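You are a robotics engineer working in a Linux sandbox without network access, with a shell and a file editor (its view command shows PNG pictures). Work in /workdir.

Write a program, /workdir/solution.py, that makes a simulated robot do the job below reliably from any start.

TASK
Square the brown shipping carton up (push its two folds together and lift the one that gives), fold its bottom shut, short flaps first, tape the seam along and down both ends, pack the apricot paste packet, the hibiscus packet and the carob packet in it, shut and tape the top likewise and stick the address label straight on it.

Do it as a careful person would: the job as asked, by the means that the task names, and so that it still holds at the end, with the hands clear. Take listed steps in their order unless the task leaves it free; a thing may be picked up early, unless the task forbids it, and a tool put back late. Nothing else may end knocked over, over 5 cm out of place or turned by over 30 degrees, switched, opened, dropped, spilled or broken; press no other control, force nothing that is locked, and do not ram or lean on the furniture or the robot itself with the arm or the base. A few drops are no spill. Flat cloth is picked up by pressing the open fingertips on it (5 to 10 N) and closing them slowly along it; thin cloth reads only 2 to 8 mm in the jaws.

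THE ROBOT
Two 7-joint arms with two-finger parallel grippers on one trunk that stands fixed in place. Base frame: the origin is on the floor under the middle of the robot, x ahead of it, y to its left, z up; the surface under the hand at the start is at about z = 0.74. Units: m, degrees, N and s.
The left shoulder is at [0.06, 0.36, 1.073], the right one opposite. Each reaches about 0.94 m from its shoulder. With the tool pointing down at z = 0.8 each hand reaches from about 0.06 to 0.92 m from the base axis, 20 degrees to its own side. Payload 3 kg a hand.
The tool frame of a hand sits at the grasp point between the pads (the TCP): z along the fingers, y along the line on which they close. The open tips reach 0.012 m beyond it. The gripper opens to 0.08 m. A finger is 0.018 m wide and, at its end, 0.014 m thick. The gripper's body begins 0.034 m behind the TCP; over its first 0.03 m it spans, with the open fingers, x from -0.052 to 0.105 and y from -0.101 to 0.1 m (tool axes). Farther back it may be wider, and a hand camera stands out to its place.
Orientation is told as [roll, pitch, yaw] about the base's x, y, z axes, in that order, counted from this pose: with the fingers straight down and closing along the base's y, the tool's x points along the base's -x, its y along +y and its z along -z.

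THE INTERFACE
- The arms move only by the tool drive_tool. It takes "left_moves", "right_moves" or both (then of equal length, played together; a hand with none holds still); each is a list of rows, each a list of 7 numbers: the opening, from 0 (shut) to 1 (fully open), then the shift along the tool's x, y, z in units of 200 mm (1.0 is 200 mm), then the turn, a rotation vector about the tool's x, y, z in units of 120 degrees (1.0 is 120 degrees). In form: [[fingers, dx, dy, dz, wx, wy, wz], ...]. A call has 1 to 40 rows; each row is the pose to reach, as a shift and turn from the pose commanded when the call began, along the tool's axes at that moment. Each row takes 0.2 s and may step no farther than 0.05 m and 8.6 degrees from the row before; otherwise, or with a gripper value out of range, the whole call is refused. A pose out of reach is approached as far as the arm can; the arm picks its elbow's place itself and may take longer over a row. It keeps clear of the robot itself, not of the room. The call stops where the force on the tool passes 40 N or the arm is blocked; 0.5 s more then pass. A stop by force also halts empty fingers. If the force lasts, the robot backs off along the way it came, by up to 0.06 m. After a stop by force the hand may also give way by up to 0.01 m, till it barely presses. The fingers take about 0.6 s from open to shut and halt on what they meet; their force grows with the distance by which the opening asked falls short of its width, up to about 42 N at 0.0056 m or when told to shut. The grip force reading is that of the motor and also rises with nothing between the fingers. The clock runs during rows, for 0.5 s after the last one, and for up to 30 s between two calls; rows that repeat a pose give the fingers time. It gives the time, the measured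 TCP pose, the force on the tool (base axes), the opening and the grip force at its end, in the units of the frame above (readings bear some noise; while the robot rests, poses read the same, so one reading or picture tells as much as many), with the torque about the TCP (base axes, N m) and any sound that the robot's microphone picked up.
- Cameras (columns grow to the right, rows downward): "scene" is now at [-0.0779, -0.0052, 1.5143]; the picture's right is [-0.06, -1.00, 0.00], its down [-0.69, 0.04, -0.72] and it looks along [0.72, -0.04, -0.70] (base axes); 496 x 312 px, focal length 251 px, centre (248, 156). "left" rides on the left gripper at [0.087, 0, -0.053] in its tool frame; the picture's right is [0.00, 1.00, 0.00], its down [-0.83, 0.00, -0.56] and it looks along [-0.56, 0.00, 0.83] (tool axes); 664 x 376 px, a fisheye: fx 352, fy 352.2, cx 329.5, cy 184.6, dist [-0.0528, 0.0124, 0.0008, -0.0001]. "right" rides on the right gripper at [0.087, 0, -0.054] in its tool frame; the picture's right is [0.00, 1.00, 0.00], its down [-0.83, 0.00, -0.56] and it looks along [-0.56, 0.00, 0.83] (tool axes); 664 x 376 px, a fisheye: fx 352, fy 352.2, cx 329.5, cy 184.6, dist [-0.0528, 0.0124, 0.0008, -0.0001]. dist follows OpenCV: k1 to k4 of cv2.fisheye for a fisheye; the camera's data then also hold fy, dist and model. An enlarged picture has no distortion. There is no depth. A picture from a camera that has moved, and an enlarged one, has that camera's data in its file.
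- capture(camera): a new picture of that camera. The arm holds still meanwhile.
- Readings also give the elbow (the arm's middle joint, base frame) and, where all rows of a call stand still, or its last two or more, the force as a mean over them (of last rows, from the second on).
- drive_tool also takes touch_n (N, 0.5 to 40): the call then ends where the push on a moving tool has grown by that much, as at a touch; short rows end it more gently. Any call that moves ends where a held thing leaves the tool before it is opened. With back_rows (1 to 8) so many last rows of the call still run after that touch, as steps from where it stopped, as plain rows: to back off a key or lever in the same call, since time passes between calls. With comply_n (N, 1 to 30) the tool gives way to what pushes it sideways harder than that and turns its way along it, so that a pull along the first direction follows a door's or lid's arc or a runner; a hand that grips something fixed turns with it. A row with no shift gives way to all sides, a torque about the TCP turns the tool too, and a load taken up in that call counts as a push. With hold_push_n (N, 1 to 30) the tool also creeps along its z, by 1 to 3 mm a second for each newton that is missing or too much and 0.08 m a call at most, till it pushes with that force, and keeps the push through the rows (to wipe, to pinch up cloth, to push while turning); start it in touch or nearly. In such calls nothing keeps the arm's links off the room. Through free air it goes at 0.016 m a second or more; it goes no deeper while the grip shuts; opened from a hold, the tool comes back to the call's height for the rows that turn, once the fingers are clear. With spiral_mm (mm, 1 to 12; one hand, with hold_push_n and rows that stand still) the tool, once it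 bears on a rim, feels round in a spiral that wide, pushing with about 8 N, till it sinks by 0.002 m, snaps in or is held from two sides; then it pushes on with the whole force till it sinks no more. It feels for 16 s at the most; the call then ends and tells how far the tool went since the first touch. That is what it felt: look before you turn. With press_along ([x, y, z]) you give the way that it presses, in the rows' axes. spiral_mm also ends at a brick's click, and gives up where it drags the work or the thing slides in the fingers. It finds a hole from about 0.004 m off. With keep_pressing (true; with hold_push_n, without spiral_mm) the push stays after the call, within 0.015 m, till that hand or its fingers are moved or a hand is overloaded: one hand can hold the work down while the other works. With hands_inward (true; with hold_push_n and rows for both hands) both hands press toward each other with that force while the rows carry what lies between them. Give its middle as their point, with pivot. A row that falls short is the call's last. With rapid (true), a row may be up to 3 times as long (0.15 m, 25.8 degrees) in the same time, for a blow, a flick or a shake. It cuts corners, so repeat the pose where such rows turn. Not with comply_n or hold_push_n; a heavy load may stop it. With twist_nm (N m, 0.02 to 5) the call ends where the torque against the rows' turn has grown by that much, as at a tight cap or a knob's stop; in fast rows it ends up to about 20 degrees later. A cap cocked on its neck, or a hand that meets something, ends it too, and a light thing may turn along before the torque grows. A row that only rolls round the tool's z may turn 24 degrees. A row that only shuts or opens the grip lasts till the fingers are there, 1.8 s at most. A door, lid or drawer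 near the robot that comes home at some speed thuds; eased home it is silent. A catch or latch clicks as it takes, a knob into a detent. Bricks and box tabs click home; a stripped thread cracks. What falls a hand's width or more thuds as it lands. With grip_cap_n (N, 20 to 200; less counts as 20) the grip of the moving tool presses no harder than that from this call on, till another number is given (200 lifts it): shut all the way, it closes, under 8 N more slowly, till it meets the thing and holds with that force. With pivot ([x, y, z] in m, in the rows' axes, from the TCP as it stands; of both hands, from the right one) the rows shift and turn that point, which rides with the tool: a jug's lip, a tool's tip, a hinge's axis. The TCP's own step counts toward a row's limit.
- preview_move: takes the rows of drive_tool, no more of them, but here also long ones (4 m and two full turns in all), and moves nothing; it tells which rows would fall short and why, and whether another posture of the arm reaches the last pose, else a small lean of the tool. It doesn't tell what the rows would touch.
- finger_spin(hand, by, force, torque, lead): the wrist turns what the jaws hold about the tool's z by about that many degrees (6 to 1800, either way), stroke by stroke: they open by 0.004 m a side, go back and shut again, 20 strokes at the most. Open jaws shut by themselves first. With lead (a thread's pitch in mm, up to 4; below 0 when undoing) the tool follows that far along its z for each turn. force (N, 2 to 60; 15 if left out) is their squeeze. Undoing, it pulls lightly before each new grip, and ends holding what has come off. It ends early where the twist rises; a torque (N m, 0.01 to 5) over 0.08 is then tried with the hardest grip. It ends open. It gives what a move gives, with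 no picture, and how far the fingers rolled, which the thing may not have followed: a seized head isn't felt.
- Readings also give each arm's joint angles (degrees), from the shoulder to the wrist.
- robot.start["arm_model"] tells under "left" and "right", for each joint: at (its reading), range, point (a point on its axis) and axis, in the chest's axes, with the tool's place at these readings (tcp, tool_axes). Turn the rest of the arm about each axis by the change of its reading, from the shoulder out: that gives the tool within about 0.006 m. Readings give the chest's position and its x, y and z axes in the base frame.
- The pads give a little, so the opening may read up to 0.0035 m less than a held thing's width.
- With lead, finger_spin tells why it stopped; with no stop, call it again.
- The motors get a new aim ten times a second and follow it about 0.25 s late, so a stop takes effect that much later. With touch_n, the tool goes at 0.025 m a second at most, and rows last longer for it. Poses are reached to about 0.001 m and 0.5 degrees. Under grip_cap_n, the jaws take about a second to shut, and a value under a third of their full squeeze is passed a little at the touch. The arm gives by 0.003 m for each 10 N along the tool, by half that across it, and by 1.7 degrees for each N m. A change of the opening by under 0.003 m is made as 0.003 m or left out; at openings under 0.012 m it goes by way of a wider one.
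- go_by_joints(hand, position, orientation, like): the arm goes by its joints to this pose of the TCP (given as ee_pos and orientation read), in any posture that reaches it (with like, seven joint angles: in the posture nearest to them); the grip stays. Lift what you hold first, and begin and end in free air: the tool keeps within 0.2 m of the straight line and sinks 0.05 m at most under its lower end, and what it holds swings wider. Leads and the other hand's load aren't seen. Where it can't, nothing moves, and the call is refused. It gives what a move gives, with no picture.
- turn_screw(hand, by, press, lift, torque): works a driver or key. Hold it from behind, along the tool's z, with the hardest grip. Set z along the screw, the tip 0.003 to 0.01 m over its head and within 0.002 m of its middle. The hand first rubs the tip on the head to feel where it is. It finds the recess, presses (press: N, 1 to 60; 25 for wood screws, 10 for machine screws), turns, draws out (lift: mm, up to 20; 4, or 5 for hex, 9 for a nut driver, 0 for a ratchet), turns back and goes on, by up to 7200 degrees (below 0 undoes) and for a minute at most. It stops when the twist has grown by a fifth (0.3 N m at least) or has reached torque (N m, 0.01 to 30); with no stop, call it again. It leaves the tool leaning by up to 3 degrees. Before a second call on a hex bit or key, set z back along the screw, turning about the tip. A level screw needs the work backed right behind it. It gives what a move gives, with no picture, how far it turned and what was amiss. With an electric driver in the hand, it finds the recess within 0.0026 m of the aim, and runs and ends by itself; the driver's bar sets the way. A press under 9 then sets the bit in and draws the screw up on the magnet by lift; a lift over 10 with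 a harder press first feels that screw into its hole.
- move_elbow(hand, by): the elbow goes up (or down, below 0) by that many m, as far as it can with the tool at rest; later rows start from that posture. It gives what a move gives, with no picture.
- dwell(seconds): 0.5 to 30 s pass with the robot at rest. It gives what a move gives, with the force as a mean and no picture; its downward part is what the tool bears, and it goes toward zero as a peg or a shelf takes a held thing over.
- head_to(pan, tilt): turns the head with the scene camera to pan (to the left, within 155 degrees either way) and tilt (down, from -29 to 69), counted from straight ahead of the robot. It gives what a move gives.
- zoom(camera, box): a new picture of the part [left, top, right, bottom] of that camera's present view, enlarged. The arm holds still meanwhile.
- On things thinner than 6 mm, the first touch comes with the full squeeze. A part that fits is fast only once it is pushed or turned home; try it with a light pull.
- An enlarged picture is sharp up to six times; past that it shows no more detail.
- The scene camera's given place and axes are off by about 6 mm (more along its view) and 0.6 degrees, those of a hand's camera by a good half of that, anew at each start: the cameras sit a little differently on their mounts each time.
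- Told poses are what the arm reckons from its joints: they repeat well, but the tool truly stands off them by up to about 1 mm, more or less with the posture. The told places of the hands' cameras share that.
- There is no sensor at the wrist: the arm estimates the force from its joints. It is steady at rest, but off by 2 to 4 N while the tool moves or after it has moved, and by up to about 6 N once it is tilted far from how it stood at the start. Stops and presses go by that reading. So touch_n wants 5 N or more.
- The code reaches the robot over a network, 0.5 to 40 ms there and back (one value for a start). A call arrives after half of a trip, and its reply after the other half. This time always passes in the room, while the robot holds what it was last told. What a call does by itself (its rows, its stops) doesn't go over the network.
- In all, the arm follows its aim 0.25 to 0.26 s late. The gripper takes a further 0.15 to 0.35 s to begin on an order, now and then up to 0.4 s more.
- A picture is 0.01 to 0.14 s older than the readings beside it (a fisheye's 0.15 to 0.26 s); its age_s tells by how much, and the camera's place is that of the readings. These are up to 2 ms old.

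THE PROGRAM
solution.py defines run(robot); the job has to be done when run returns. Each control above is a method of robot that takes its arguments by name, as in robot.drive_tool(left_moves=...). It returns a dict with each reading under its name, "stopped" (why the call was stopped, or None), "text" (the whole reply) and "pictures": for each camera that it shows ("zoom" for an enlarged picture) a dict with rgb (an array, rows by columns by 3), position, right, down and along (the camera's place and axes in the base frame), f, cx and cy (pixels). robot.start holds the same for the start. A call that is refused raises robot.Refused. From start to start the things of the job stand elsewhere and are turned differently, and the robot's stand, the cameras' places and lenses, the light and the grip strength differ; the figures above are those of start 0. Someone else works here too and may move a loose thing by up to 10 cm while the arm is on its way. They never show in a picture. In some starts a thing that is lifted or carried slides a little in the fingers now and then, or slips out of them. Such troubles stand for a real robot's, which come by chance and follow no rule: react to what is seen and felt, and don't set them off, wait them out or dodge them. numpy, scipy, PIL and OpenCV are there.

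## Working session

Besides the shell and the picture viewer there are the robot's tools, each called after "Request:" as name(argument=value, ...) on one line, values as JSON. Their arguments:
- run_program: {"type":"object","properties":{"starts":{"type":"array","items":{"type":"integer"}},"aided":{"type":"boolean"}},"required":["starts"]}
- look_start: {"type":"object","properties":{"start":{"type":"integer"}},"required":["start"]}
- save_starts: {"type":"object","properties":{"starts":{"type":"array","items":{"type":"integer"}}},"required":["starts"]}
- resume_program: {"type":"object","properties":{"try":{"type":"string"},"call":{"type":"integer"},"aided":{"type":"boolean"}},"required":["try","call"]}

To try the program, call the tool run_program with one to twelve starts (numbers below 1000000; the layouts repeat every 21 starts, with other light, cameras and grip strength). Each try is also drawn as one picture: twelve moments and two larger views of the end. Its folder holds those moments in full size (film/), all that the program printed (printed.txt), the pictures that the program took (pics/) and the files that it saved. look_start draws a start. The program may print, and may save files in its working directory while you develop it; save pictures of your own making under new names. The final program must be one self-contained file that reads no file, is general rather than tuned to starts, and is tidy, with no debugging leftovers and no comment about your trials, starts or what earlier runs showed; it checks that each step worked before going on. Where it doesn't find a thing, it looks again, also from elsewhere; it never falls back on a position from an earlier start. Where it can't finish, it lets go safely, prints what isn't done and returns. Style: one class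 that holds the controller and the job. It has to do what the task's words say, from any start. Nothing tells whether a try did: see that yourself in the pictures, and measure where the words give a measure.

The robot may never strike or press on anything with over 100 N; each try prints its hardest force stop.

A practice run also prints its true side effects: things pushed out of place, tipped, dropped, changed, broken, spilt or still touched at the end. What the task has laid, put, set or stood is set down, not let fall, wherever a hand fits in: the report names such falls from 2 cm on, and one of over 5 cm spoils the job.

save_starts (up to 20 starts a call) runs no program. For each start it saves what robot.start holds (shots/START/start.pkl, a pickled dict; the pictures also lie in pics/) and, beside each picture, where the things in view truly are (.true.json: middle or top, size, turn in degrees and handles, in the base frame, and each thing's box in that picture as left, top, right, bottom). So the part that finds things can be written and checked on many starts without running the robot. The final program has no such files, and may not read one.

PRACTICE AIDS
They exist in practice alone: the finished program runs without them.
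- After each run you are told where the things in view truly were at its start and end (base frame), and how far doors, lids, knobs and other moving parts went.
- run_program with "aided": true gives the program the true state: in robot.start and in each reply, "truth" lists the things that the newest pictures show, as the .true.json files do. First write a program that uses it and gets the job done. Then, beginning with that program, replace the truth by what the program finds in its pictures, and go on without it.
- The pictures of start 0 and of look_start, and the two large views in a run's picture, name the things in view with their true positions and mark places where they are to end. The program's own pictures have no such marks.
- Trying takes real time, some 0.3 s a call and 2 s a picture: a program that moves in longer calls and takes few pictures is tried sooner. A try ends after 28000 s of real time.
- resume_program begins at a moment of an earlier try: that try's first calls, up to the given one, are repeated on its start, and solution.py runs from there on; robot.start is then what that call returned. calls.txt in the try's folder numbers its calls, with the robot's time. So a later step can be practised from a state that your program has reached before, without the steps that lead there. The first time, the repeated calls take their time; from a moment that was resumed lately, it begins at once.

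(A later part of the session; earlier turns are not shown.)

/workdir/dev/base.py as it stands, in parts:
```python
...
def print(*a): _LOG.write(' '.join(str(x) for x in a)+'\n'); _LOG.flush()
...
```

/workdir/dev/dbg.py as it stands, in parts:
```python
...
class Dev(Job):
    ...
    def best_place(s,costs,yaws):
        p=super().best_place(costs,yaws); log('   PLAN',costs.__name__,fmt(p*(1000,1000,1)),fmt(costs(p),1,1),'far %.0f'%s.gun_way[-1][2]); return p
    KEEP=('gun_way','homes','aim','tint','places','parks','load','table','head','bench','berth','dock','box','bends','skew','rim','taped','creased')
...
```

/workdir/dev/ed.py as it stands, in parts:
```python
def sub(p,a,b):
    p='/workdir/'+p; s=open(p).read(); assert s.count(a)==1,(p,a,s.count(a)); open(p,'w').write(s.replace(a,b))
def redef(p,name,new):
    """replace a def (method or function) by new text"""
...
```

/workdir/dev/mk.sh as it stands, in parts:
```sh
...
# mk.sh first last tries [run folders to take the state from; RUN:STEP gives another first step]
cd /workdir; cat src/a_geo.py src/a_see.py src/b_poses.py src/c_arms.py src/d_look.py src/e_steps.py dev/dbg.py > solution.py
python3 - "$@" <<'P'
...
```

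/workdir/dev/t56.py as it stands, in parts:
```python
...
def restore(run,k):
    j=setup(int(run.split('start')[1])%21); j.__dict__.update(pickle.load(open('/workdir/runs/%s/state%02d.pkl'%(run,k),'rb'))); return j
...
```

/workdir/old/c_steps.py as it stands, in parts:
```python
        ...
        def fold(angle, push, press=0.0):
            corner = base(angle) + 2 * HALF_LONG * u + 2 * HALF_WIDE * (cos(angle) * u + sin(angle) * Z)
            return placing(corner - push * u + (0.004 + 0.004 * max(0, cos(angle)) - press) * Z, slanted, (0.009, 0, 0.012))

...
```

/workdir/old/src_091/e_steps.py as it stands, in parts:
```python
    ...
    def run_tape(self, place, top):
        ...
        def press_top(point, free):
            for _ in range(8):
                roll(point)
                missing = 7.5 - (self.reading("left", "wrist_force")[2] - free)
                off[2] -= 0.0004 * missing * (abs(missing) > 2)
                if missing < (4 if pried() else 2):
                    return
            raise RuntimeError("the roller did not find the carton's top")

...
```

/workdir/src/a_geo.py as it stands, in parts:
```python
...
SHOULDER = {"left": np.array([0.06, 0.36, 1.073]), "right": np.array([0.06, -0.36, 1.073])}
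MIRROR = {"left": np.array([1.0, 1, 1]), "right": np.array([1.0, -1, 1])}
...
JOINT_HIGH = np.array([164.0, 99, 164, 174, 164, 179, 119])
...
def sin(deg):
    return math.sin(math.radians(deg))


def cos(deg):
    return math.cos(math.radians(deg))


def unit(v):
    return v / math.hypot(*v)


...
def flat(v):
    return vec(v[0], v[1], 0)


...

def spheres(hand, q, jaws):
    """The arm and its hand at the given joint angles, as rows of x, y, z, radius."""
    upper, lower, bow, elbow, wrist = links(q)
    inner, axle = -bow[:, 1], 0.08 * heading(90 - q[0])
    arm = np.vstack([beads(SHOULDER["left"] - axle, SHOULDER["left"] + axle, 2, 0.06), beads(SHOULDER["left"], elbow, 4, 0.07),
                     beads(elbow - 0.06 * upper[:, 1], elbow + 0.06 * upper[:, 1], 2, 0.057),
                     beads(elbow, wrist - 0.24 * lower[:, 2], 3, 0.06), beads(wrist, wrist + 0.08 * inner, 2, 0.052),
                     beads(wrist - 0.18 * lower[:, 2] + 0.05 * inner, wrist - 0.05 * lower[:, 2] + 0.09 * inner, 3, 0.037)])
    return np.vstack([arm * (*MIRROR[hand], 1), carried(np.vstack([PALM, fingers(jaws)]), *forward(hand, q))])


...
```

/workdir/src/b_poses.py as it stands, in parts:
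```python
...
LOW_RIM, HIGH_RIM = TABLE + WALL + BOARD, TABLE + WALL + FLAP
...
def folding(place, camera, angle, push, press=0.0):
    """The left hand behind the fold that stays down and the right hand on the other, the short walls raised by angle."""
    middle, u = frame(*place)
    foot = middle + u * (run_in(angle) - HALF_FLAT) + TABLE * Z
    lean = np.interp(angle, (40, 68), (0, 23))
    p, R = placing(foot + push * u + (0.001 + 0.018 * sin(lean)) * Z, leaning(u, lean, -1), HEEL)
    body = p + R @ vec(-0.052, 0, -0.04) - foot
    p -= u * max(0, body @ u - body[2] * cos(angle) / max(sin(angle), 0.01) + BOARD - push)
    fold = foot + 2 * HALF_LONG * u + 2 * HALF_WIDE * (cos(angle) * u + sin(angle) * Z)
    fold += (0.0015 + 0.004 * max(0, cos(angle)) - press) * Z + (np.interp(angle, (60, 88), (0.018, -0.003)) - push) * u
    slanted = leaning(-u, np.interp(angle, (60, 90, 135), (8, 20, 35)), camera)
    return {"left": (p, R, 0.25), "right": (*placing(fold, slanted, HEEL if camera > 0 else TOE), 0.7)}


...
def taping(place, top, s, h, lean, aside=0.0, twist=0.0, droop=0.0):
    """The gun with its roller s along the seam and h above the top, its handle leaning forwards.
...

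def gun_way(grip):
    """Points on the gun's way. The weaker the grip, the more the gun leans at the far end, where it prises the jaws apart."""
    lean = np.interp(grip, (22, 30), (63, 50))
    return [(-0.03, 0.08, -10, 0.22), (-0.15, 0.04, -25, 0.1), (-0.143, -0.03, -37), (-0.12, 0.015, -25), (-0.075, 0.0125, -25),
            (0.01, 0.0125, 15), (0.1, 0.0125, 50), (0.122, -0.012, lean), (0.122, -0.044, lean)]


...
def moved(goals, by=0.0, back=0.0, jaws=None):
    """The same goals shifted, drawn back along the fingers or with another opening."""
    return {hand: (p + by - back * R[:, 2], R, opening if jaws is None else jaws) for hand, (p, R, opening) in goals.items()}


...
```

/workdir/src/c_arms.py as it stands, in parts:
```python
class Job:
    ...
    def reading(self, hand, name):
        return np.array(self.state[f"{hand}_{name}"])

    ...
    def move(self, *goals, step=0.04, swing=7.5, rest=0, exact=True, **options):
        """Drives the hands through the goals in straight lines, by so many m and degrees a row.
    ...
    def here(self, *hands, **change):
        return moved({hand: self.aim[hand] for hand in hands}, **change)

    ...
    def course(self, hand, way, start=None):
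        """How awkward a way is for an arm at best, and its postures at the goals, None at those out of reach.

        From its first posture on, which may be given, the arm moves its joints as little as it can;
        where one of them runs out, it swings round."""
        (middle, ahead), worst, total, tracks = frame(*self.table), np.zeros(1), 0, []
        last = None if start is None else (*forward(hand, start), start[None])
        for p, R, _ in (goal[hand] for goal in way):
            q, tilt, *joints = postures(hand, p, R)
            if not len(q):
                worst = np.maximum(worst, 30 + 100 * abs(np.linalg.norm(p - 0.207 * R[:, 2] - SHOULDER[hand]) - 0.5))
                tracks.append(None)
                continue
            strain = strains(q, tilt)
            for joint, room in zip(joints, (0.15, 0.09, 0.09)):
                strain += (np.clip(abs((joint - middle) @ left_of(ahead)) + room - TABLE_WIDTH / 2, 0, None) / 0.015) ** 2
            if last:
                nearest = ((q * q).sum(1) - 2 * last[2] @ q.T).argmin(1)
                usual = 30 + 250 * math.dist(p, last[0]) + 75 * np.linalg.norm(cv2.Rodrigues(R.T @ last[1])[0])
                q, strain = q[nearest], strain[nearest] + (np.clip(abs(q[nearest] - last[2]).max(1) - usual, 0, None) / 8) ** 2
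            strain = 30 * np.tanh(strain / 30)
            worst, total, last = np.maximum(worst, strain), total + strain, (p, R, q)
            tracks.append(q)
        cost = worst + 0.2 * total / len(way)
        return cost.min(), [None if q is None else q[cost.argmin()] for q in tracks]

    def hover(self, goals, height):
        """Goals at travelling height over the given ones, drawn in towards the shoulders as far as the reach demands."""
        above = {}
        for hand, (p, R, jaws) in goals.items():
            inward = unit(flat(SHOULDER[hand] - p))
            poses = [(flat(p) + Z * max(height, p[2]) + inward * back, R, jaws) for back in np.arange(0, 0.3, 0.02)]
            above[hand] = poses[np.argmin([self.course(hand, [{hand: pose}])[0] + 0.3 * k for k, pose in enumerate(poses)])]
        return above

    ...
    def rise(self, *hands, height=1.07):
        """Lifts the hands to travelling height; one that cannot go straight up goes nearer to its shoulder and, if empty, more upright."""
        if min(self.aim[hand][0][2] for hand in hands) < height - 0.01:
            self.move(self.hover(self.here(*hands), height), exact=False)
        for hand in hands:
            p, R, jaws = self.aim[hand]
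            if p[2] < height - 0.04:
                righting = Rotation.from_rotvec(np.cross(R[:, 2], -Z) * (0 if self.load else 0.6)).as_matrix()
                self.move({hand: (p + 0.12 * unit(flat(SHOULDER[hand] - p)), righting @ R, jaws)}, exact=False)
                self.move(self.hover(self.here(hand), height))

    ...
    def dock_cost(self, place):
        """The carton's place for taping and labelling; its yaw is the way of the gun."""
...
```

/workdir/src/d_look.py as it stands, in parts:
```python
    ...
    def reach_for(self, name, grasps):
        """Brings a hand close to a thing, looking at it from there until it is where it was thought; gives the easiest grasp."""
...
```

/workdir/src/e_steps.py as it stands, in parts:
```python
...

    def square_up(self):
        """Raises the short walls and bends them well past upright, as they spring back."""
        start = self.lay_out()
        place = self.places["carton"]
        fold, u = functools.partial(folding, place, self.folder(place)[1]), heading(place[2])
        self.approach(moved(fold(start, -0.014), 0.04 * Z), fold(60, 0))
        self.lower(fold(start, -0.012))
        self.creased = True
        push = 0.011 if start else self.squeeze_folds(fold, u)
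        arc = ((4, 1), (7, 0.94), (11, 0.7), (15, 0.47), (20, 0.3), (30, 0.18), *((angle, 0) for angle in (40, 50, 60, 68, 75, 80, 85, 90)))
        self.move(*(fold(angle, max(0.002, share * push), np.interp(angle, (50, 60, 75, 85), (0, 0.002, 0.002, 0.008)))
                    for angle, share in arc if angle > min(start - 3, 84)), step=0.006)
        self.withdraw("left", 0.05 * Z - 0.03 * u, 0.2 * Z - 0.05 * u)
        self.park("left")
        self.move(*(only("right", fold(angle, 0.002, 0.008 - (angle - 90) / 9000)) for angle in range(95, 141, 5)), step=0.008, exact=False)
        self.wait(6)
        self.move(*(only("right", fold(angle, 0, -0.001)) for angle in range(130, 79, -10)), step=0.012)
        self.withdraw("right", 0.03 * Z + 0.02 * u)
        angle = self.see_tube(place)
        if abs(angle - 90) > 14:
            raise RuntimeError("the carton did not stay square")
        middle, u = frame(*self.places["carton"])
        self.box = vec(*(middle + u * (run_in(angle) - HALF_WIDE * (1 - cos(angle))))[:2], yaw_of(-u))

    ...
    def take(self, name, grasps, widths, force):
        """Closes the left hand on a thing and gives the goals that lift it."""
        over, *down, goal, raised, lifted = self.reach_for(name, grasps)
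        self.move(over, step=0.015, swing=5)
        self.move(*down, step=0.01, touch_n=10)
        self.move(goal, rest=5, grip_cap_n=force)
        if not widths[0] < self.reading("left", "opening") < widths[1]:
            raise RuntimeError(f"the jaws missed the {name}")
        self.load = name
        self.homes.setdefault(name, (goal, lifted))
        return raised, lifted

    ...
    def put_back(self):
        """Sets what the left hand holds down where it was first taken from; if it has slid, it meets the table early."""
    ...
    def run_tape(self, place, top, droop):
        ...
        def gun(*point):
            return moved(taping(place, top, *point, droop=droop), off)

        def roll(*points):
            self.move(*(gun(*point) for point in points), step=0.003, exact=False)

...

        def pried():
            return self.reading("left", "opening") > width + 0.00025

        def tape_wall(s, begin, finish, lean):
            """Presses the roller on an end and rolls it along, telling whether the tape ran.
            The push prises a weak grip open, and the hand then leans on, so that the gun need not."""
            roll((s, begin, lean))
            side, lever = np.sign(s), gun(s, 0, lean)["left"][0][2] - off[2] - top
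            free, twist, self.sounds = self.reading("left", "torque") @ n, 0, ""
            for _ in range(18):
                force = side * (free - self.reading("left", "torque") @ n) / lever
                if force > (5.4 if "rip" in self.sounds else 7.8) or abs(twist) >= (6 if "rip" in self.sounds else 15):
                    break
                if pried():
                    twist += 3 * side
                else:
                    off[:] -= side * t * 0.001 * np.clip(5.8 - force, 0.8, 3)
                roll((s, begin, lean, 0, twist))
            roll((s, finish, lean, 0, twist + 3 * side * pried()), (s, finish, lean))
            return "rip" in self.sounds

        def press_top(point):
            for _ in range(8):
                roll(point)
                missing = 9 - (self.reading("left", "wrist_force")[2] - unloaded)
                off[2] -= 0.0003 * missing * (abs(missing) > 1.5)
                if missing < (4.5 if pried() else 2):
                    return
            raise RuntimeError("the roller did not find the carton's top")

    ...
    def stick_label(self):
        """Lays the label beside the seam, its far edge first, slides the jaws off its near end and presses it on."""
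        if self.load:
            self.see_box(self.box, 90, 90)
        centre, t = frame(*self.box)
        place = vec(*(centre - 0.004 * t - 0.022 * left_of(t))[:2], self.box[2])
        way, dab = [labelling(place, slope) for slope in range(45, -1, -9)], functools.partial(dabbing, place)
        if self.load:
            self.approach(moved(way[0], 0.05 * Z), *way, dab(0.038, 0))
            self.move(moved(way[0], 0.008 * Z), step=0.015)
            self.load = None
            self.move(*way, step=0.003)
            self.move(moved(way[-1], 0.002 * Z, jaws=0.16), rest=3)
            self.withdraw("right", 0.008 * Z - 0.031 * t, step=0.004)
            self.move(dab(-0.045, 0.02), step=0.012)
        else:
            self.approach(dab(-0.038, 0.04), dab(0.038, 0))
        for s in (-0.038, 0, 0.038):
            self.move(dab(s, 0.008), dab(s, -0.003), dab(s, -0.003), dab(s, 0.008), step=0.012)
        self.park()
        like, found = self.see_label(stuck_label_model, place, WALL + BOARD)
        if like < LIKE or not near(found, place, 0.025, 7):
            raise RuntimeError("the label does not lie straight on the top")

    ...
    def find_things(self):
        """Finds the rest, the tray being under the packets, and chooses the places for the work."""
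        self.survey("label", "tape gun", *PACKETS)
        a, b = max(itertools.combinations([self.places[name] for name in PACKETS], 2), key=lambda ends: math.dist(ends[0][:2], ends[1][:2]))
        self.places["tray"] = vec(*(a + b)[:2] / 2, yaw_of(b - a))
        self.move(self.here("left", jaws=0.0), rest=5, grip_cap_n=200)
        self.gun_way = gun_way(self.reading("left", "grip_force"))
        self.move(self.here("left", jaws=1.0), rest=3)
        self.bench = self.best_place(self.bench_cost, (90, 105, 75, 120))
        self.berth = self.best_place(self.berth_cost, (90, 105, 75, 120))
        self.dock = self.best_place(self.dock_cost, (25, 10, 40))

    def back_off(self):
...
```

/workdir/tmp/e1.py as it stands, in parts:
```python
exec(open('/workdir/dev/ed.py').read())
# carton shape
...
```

```bash
cd /workdir && cat > tmp/e2.py <<'P'
exec(open('/workdir/dev/ed.py').read())
sub('src/b_poses.py','''def gun_way(grip):
    """Points on the gun's way. The weaker the grip, the more the gun leans at the far end, where it prises the jaws apart."""
    lean = np.interp(grip, (22, 30), (63, 50))
''','''def gun_way(lean):
    """Points on the gun's way; the more it leans at the far end, the less its push prises the jaws apart there."""
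''')
sub('src/e_steps.py','''        self.move(self.here("left", jaws=0.0), rest=5, grip_cap_n=200)
        self.gun_way = gun_way(self.reading("left", "grip_force"))
        self.move(self.here("left", jaws=1.0), rest=3)
''','')
sub('src/e_steps.py','''        self.dock = self.best_place(self.dock_cost, (25, 10, 40))
''','''        for lean in (60, 52):
            self.gun_way = gun_way(lean)
            self.dock = self.best_place(self.dock_cost, (25, 10, 40))
            if sum(self.dock_cost(self.dock)) < 10:
                break
''')
sub('dev/dbg.py',"'far %.0f'%s.gun_way[-1][2]","s.gun_way and 'far %.0f'%s.gun_way[-1][2]")
redef('src/e_steps.py','tape_wall','''
        def tape_wall(s, begin, finish, lean):
            """Presses the roller on an end and rolls it along, telling whether the tape ran.
            The push prises a weak grip open; on the far end the hand then leans on as far as its wrist allows."""
            roll((s, begin, lean))
            side, lever = np.sign(s), gun(s, 0, lean)["left"][0][2] - off[2] - top
            free, twist, self.sounds = self.reading("left", "torque") @ n, 0, ""
            for _ in range(20):
                force = side * (free - self.reading("left", "torque") @ n) / lever
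                if force > 7.8 or pried(0.005) or "rip" in self.sounds and (force > 5.4 or pried(0.0007 if side > 0 else 0.0001)):
                    break
                if side > 0 and pried() and self.reading("left", "joint angles")[6] < JOINT_HIGH[6] - 7:
                    twist += 3
                else:
                    off[:] -= side * t * 0.001 * np.clip(5.8 - force, 0.8, 3)
                roll((s, begin, lean, 0, twist))
            off[:] -= t * 0.002 * (side > 0 and pried())
            roll((s, finish, lean, 0, twist), (s, finish, lean))
            return "rip" in self.sounds
''')
sub('src/e_steps.py','''        def pried():
            return self.reading("left", "opening") > width + 0.00025''','''        def pried(by=0.00025):
            return self.reading("left", "opening") > width + by''')
sub('src/e_steps.py','missing = 9 - (','missing = 8.3 - (')
sub('src/e_steps.py','if missing < (4.5 if pried() else 2):','if missing < (4 if pried() else 2):')
# shoulder housing
sub('src/c_arms.py','''            if last:
                nearest''','''            reach = (p - SHOULDER[hand]) * MIRROR[hand]
            if reach @ reach < 0.1:
                along_axle = abs(np.sin(np.radians(q[:, 0])) * reach[0] + np.cos(np.radians(q[:, 0])) * reach[1])
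                strain += (np.maximum(0, 0.225 - np.sqrt(reach @ reach + 0.08 ** 2 - 0.16 * along_axle)) / 0.015) ** 2
            if last:
                nearest''')
sub('src/c_arms.py','''        From its first posture on, which may be given, the arm moves its joints as little as it can;
        where one of them runs out, it swings round."""''','''        The arm has to keep off the walls, and the hand off the shoulder's axle. From its first posture on, which may be given,
        the arm moves its joints as little as it can; where one of them runs out, it swings round."""''')
sub('src/c_arms.py','''            inward = unit(flat(SHOULDER[hand] - p))
            poses = [(flat(p) + Z * max(height, p[2]) + inward * back''','''            poses = [(flat(p) + Z * max(height, p[2]) + easing(hand, p) * back''')
sub('src/c_arms.py','drawn in towards the shoulders as far as','drawn towards the middle of the reach as far as')
sub('src/c_arms.py','as far as the reach demands."""\n        above','as far as that demands."""\n        above')
sub('src/c_arms.py','0.12 * unit(flat(SHOULDER[hand] - p))','0.12 * easing(hand, p)')
sub('src/c_arms.py','one that cannot go straight up goes nearer to its shoulder and, if empty, more upright.','one that cannot go straight up is eased first and, if empty, set more upright.')
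sub('src/a_geo.py','def spheres(hand, q, jaws):','''def easing(hand, p):
    """The level direction from a point towards the middle of an arm's reach."""
    inward = flat(SHOULDER[hand] - p)
    return unit(inward) * (1 if np.linalg.norm(inward) > 0.33 else -1)


def spheres(hand, q, jaws):''')
sub('src/e_steps.py','''        over, *down, goal, raised, lifted = self.reach_for(name, grasps)
''','''        if self.load:
            self.put_back()
        over, *down, goal, raised, lifted = self.reach_for(name, grasps)
''')
# squaring
sub('src/b_poses.py','(0.001 + 0.018 * sin(lean)) * Z','(np.interp(angle, (25, 42), (0.001, 0.0028)) + 0.017 * sin(lean)) * Z')
sub('src/e_steps.py','''    def square_up(self):''','''    def raise_walls(self, way, u):
        """A jolt stops the hands on the way; they then go on a little higher, or draw apart if it keeps happening."""
        for _ in range(3):
            with contextlib.suppress(RuntimeError):
                return self.move(*way, step=0.006)
            way = [moved(goal, 0.001 * Z) for goal in way if goal["right"][0][2] > self.aim["right"][0][2] or goal is way[-1]]
        self.move({**self.here("left", by=-0.07 * u), **self.here("right", by=0.06 * u)}, step=0.006, exact=False)
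        raise RuntimeError("the short walls did not rise")

    def square_up(self):''')
sub('src/e_steps.py','''        self.move(*(fold(angle, max(0.002, share * push), np.interp(angle, (50, 60, 75, 85), (0, 0.002, 0.002, 0.008)))
                    for angle, share in arc if angle > min(start - 3, 84)), step=0.006)''','''        self.raise_walls([fold(angle, max(0.002, share * push), np.interp(angle, (50, 60, 75, 85), (0, 0.002, 0.002, 0.008)))
                          for angle, share in arc if angle > min(start - 3, 84)], u)''')
P
python3 tmp/e2.py && dev/mk.sh 0 99 3 && cat > dev/t87.py <<'P'
exec(open('/workdir/dev/t56.py').read())
import time
for run in sys.argv[2:]:
    j=restore(run,3)
    for far in (60,52):
        j.gun_way=gun_way(far)
        t=time.time(); p=j.best_place(j.dock_cost,(25,10,40)); tr=j.course('left',[taping(p,HIGH_RIM,*x) for x in j.gun_way])[1]
        print(run,far,'%.3f %.3f %3d'%tuple(p),' '.join('%4.1f'%x for x in j.dock_cost(p)),*[None if tr[k] is None else np.round(tr[k]).astype(int) for k in (2,8)],'%.0fs'%(time.time()-t),flush=True)
        if sum(j.dock_cost(p))<10: break
P
(python3 dev/t87.py x 091_start1 091_start16  > tmp/a.txt 2>&1 & python3 dev/t87.py x 091_start4 082_start5 085_start9 > tmp/b.txt 2>&1; wait); cat tmp/a.txt tmp/b.txt
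```

```text
091_start1 60 0.542 0.366   7  3.3  3.4  1.0  5.2  0.5  0.2  0.3 [ -6 -10 -43 168  48 103 -18] [-33  56  18  73  74  90 114] 36s
091_start1 52 0.616 0.299   6  2.4  2.5  0.9  2.7  0.6  0.2  0.3 [-32  -4   5 163  70 102 -18] [-28  65  27  58  69  83 114] 40s
091_start16 60 0.542 0.379   9  4.6  2.6  2.3  4.4  0.8  0.2  0.4 [ -8 -10 -42 168  48 103 -18] [-34  56  18  73  74  90 114] 24s
091_start16 52 0.610 0.323   5  2.0  2.5  1.8  3.1  0.7  0.2  0.3 [-107   -8   75  161   66  110  -21] [-35  69  40  57  56  81 117] 24s
091_start4 60 0.542 0.369   8  4.0  2.9  1.1  4.8  0.5  0.2  0.9 [ -7 -10 -42 168  48 103 -18] [-33  56  19  73  74  90 114] 27s
091_start4 52 0.617 0.307   8  2.0  2.0  1.5  3.0  0.8  0.2  1.0 [-33  -5   6 164  71 101 -18] [-32  66  33  60  65  80 114] 34s
082_start5 60 0.707 0.021  28  3.7  1.6  0.1  1.5  0.1  0.8  0.3 [ 19  14  24 138 154  65 -30] [  8  64  -3  55 116  59 114] 15s
085_start9 60 0.677 -0.028  25  0.3  0.9  0.1  1.1  0.1  0.4  0.4 [ 18  15  30 137 157  64 -33] [ 11  61   0  59 116  58 111] 15s
```

```bash
cd /workdir; ls; cat dev/mk.sh; cat dev/final.sh; wc -l src/*.py solution.py
```

```text
dev
old
pics
runs
shots
solution.py
src
start0
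tmp
#!/bin/bash
# mk.sh first last tries [run folders to take the state from; RUN:STEP gives another first step]
cd /workdir; cat src/a_geo.py src/a_see.py src/b_poses.py src/c_arms.py src/d_look.py src/e_steps.py dev/dbg.py > solution.py
python3 - "$@" <<'P'
import sys,pickle,base64,zlib
first,last,tries=map(int,sys.argv[1:4]); s='\ndef run(robot):\n    j=Dev(robot); first=%d\n'%first
if len(sys.argv)>4:
    ds=[]
    for r in sys.argv[4:]:
        r,k=(r.split(':')+[first])[:2]; r=r.replace('runs/','')
        d=pickle.load(open('runs/%s/state%02d.pkl'%(r,int(k)),'rb')); print(r,'resume at call',d['n']); ds.append({**d,'first':int(k),'head':{**d['head'],'rgb':0*d['head']['rgb']}})
    s+='    import base64,zlib; ds=pickle.loads(zlib.decompress(base64.b64decode(%r)))\n'%base64.b64encode(zlib.compress(pickle.dumps(ds)))
    s+='    d=min(ds,key=lambda d:sum(math.dist(d["aim"][h][0],j.aim[h][0]) for h in HANDS)+0.001*abs(d.get("time",j.state["time"])-j.state["time"])+(math.dist(d["C"],j.robot.T["C"]["centre"]) if "C" in d and "C" in j.robot.T else 0)); j.robot.n=d.pop("n"); first=d.pop("first"); j.__dict__.update(d)\n'
import os; s+='    '+os.environ.get('EXTRA','pass')+'\n'
open('solution.py','a').write(s+'    j.drive(first,%d,%d)\n'%(last,tries))
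P
python3 -m pyflakes solution.py 2>/dev/null; python3 -c "import ast;ast.parse(open('solution.py').read())"
#!/bin/bash
cd /workdir; (cat src/head.py; cat src/a_geo.py src/a_see.py src/b_poses.py src/c_arms.py src/d_look.py src/e_steps.py; printf '\n\ndef run(robot):\n    Job(robot).work()\n') > solution.py; python3 -m pyflakes solution.py 2>/dev/null; python3 -c "import ast;ast.parse(open('solution.py').read())"
   185 src/a_geo.py
   233 src/a_see.py
   224 src/b_poses.py
   292 src/c_arms.py
   164 src/d_look.py
   477 src/e_steps.py
     5 src/head.py
  1684 solution.py
  3264 total
```

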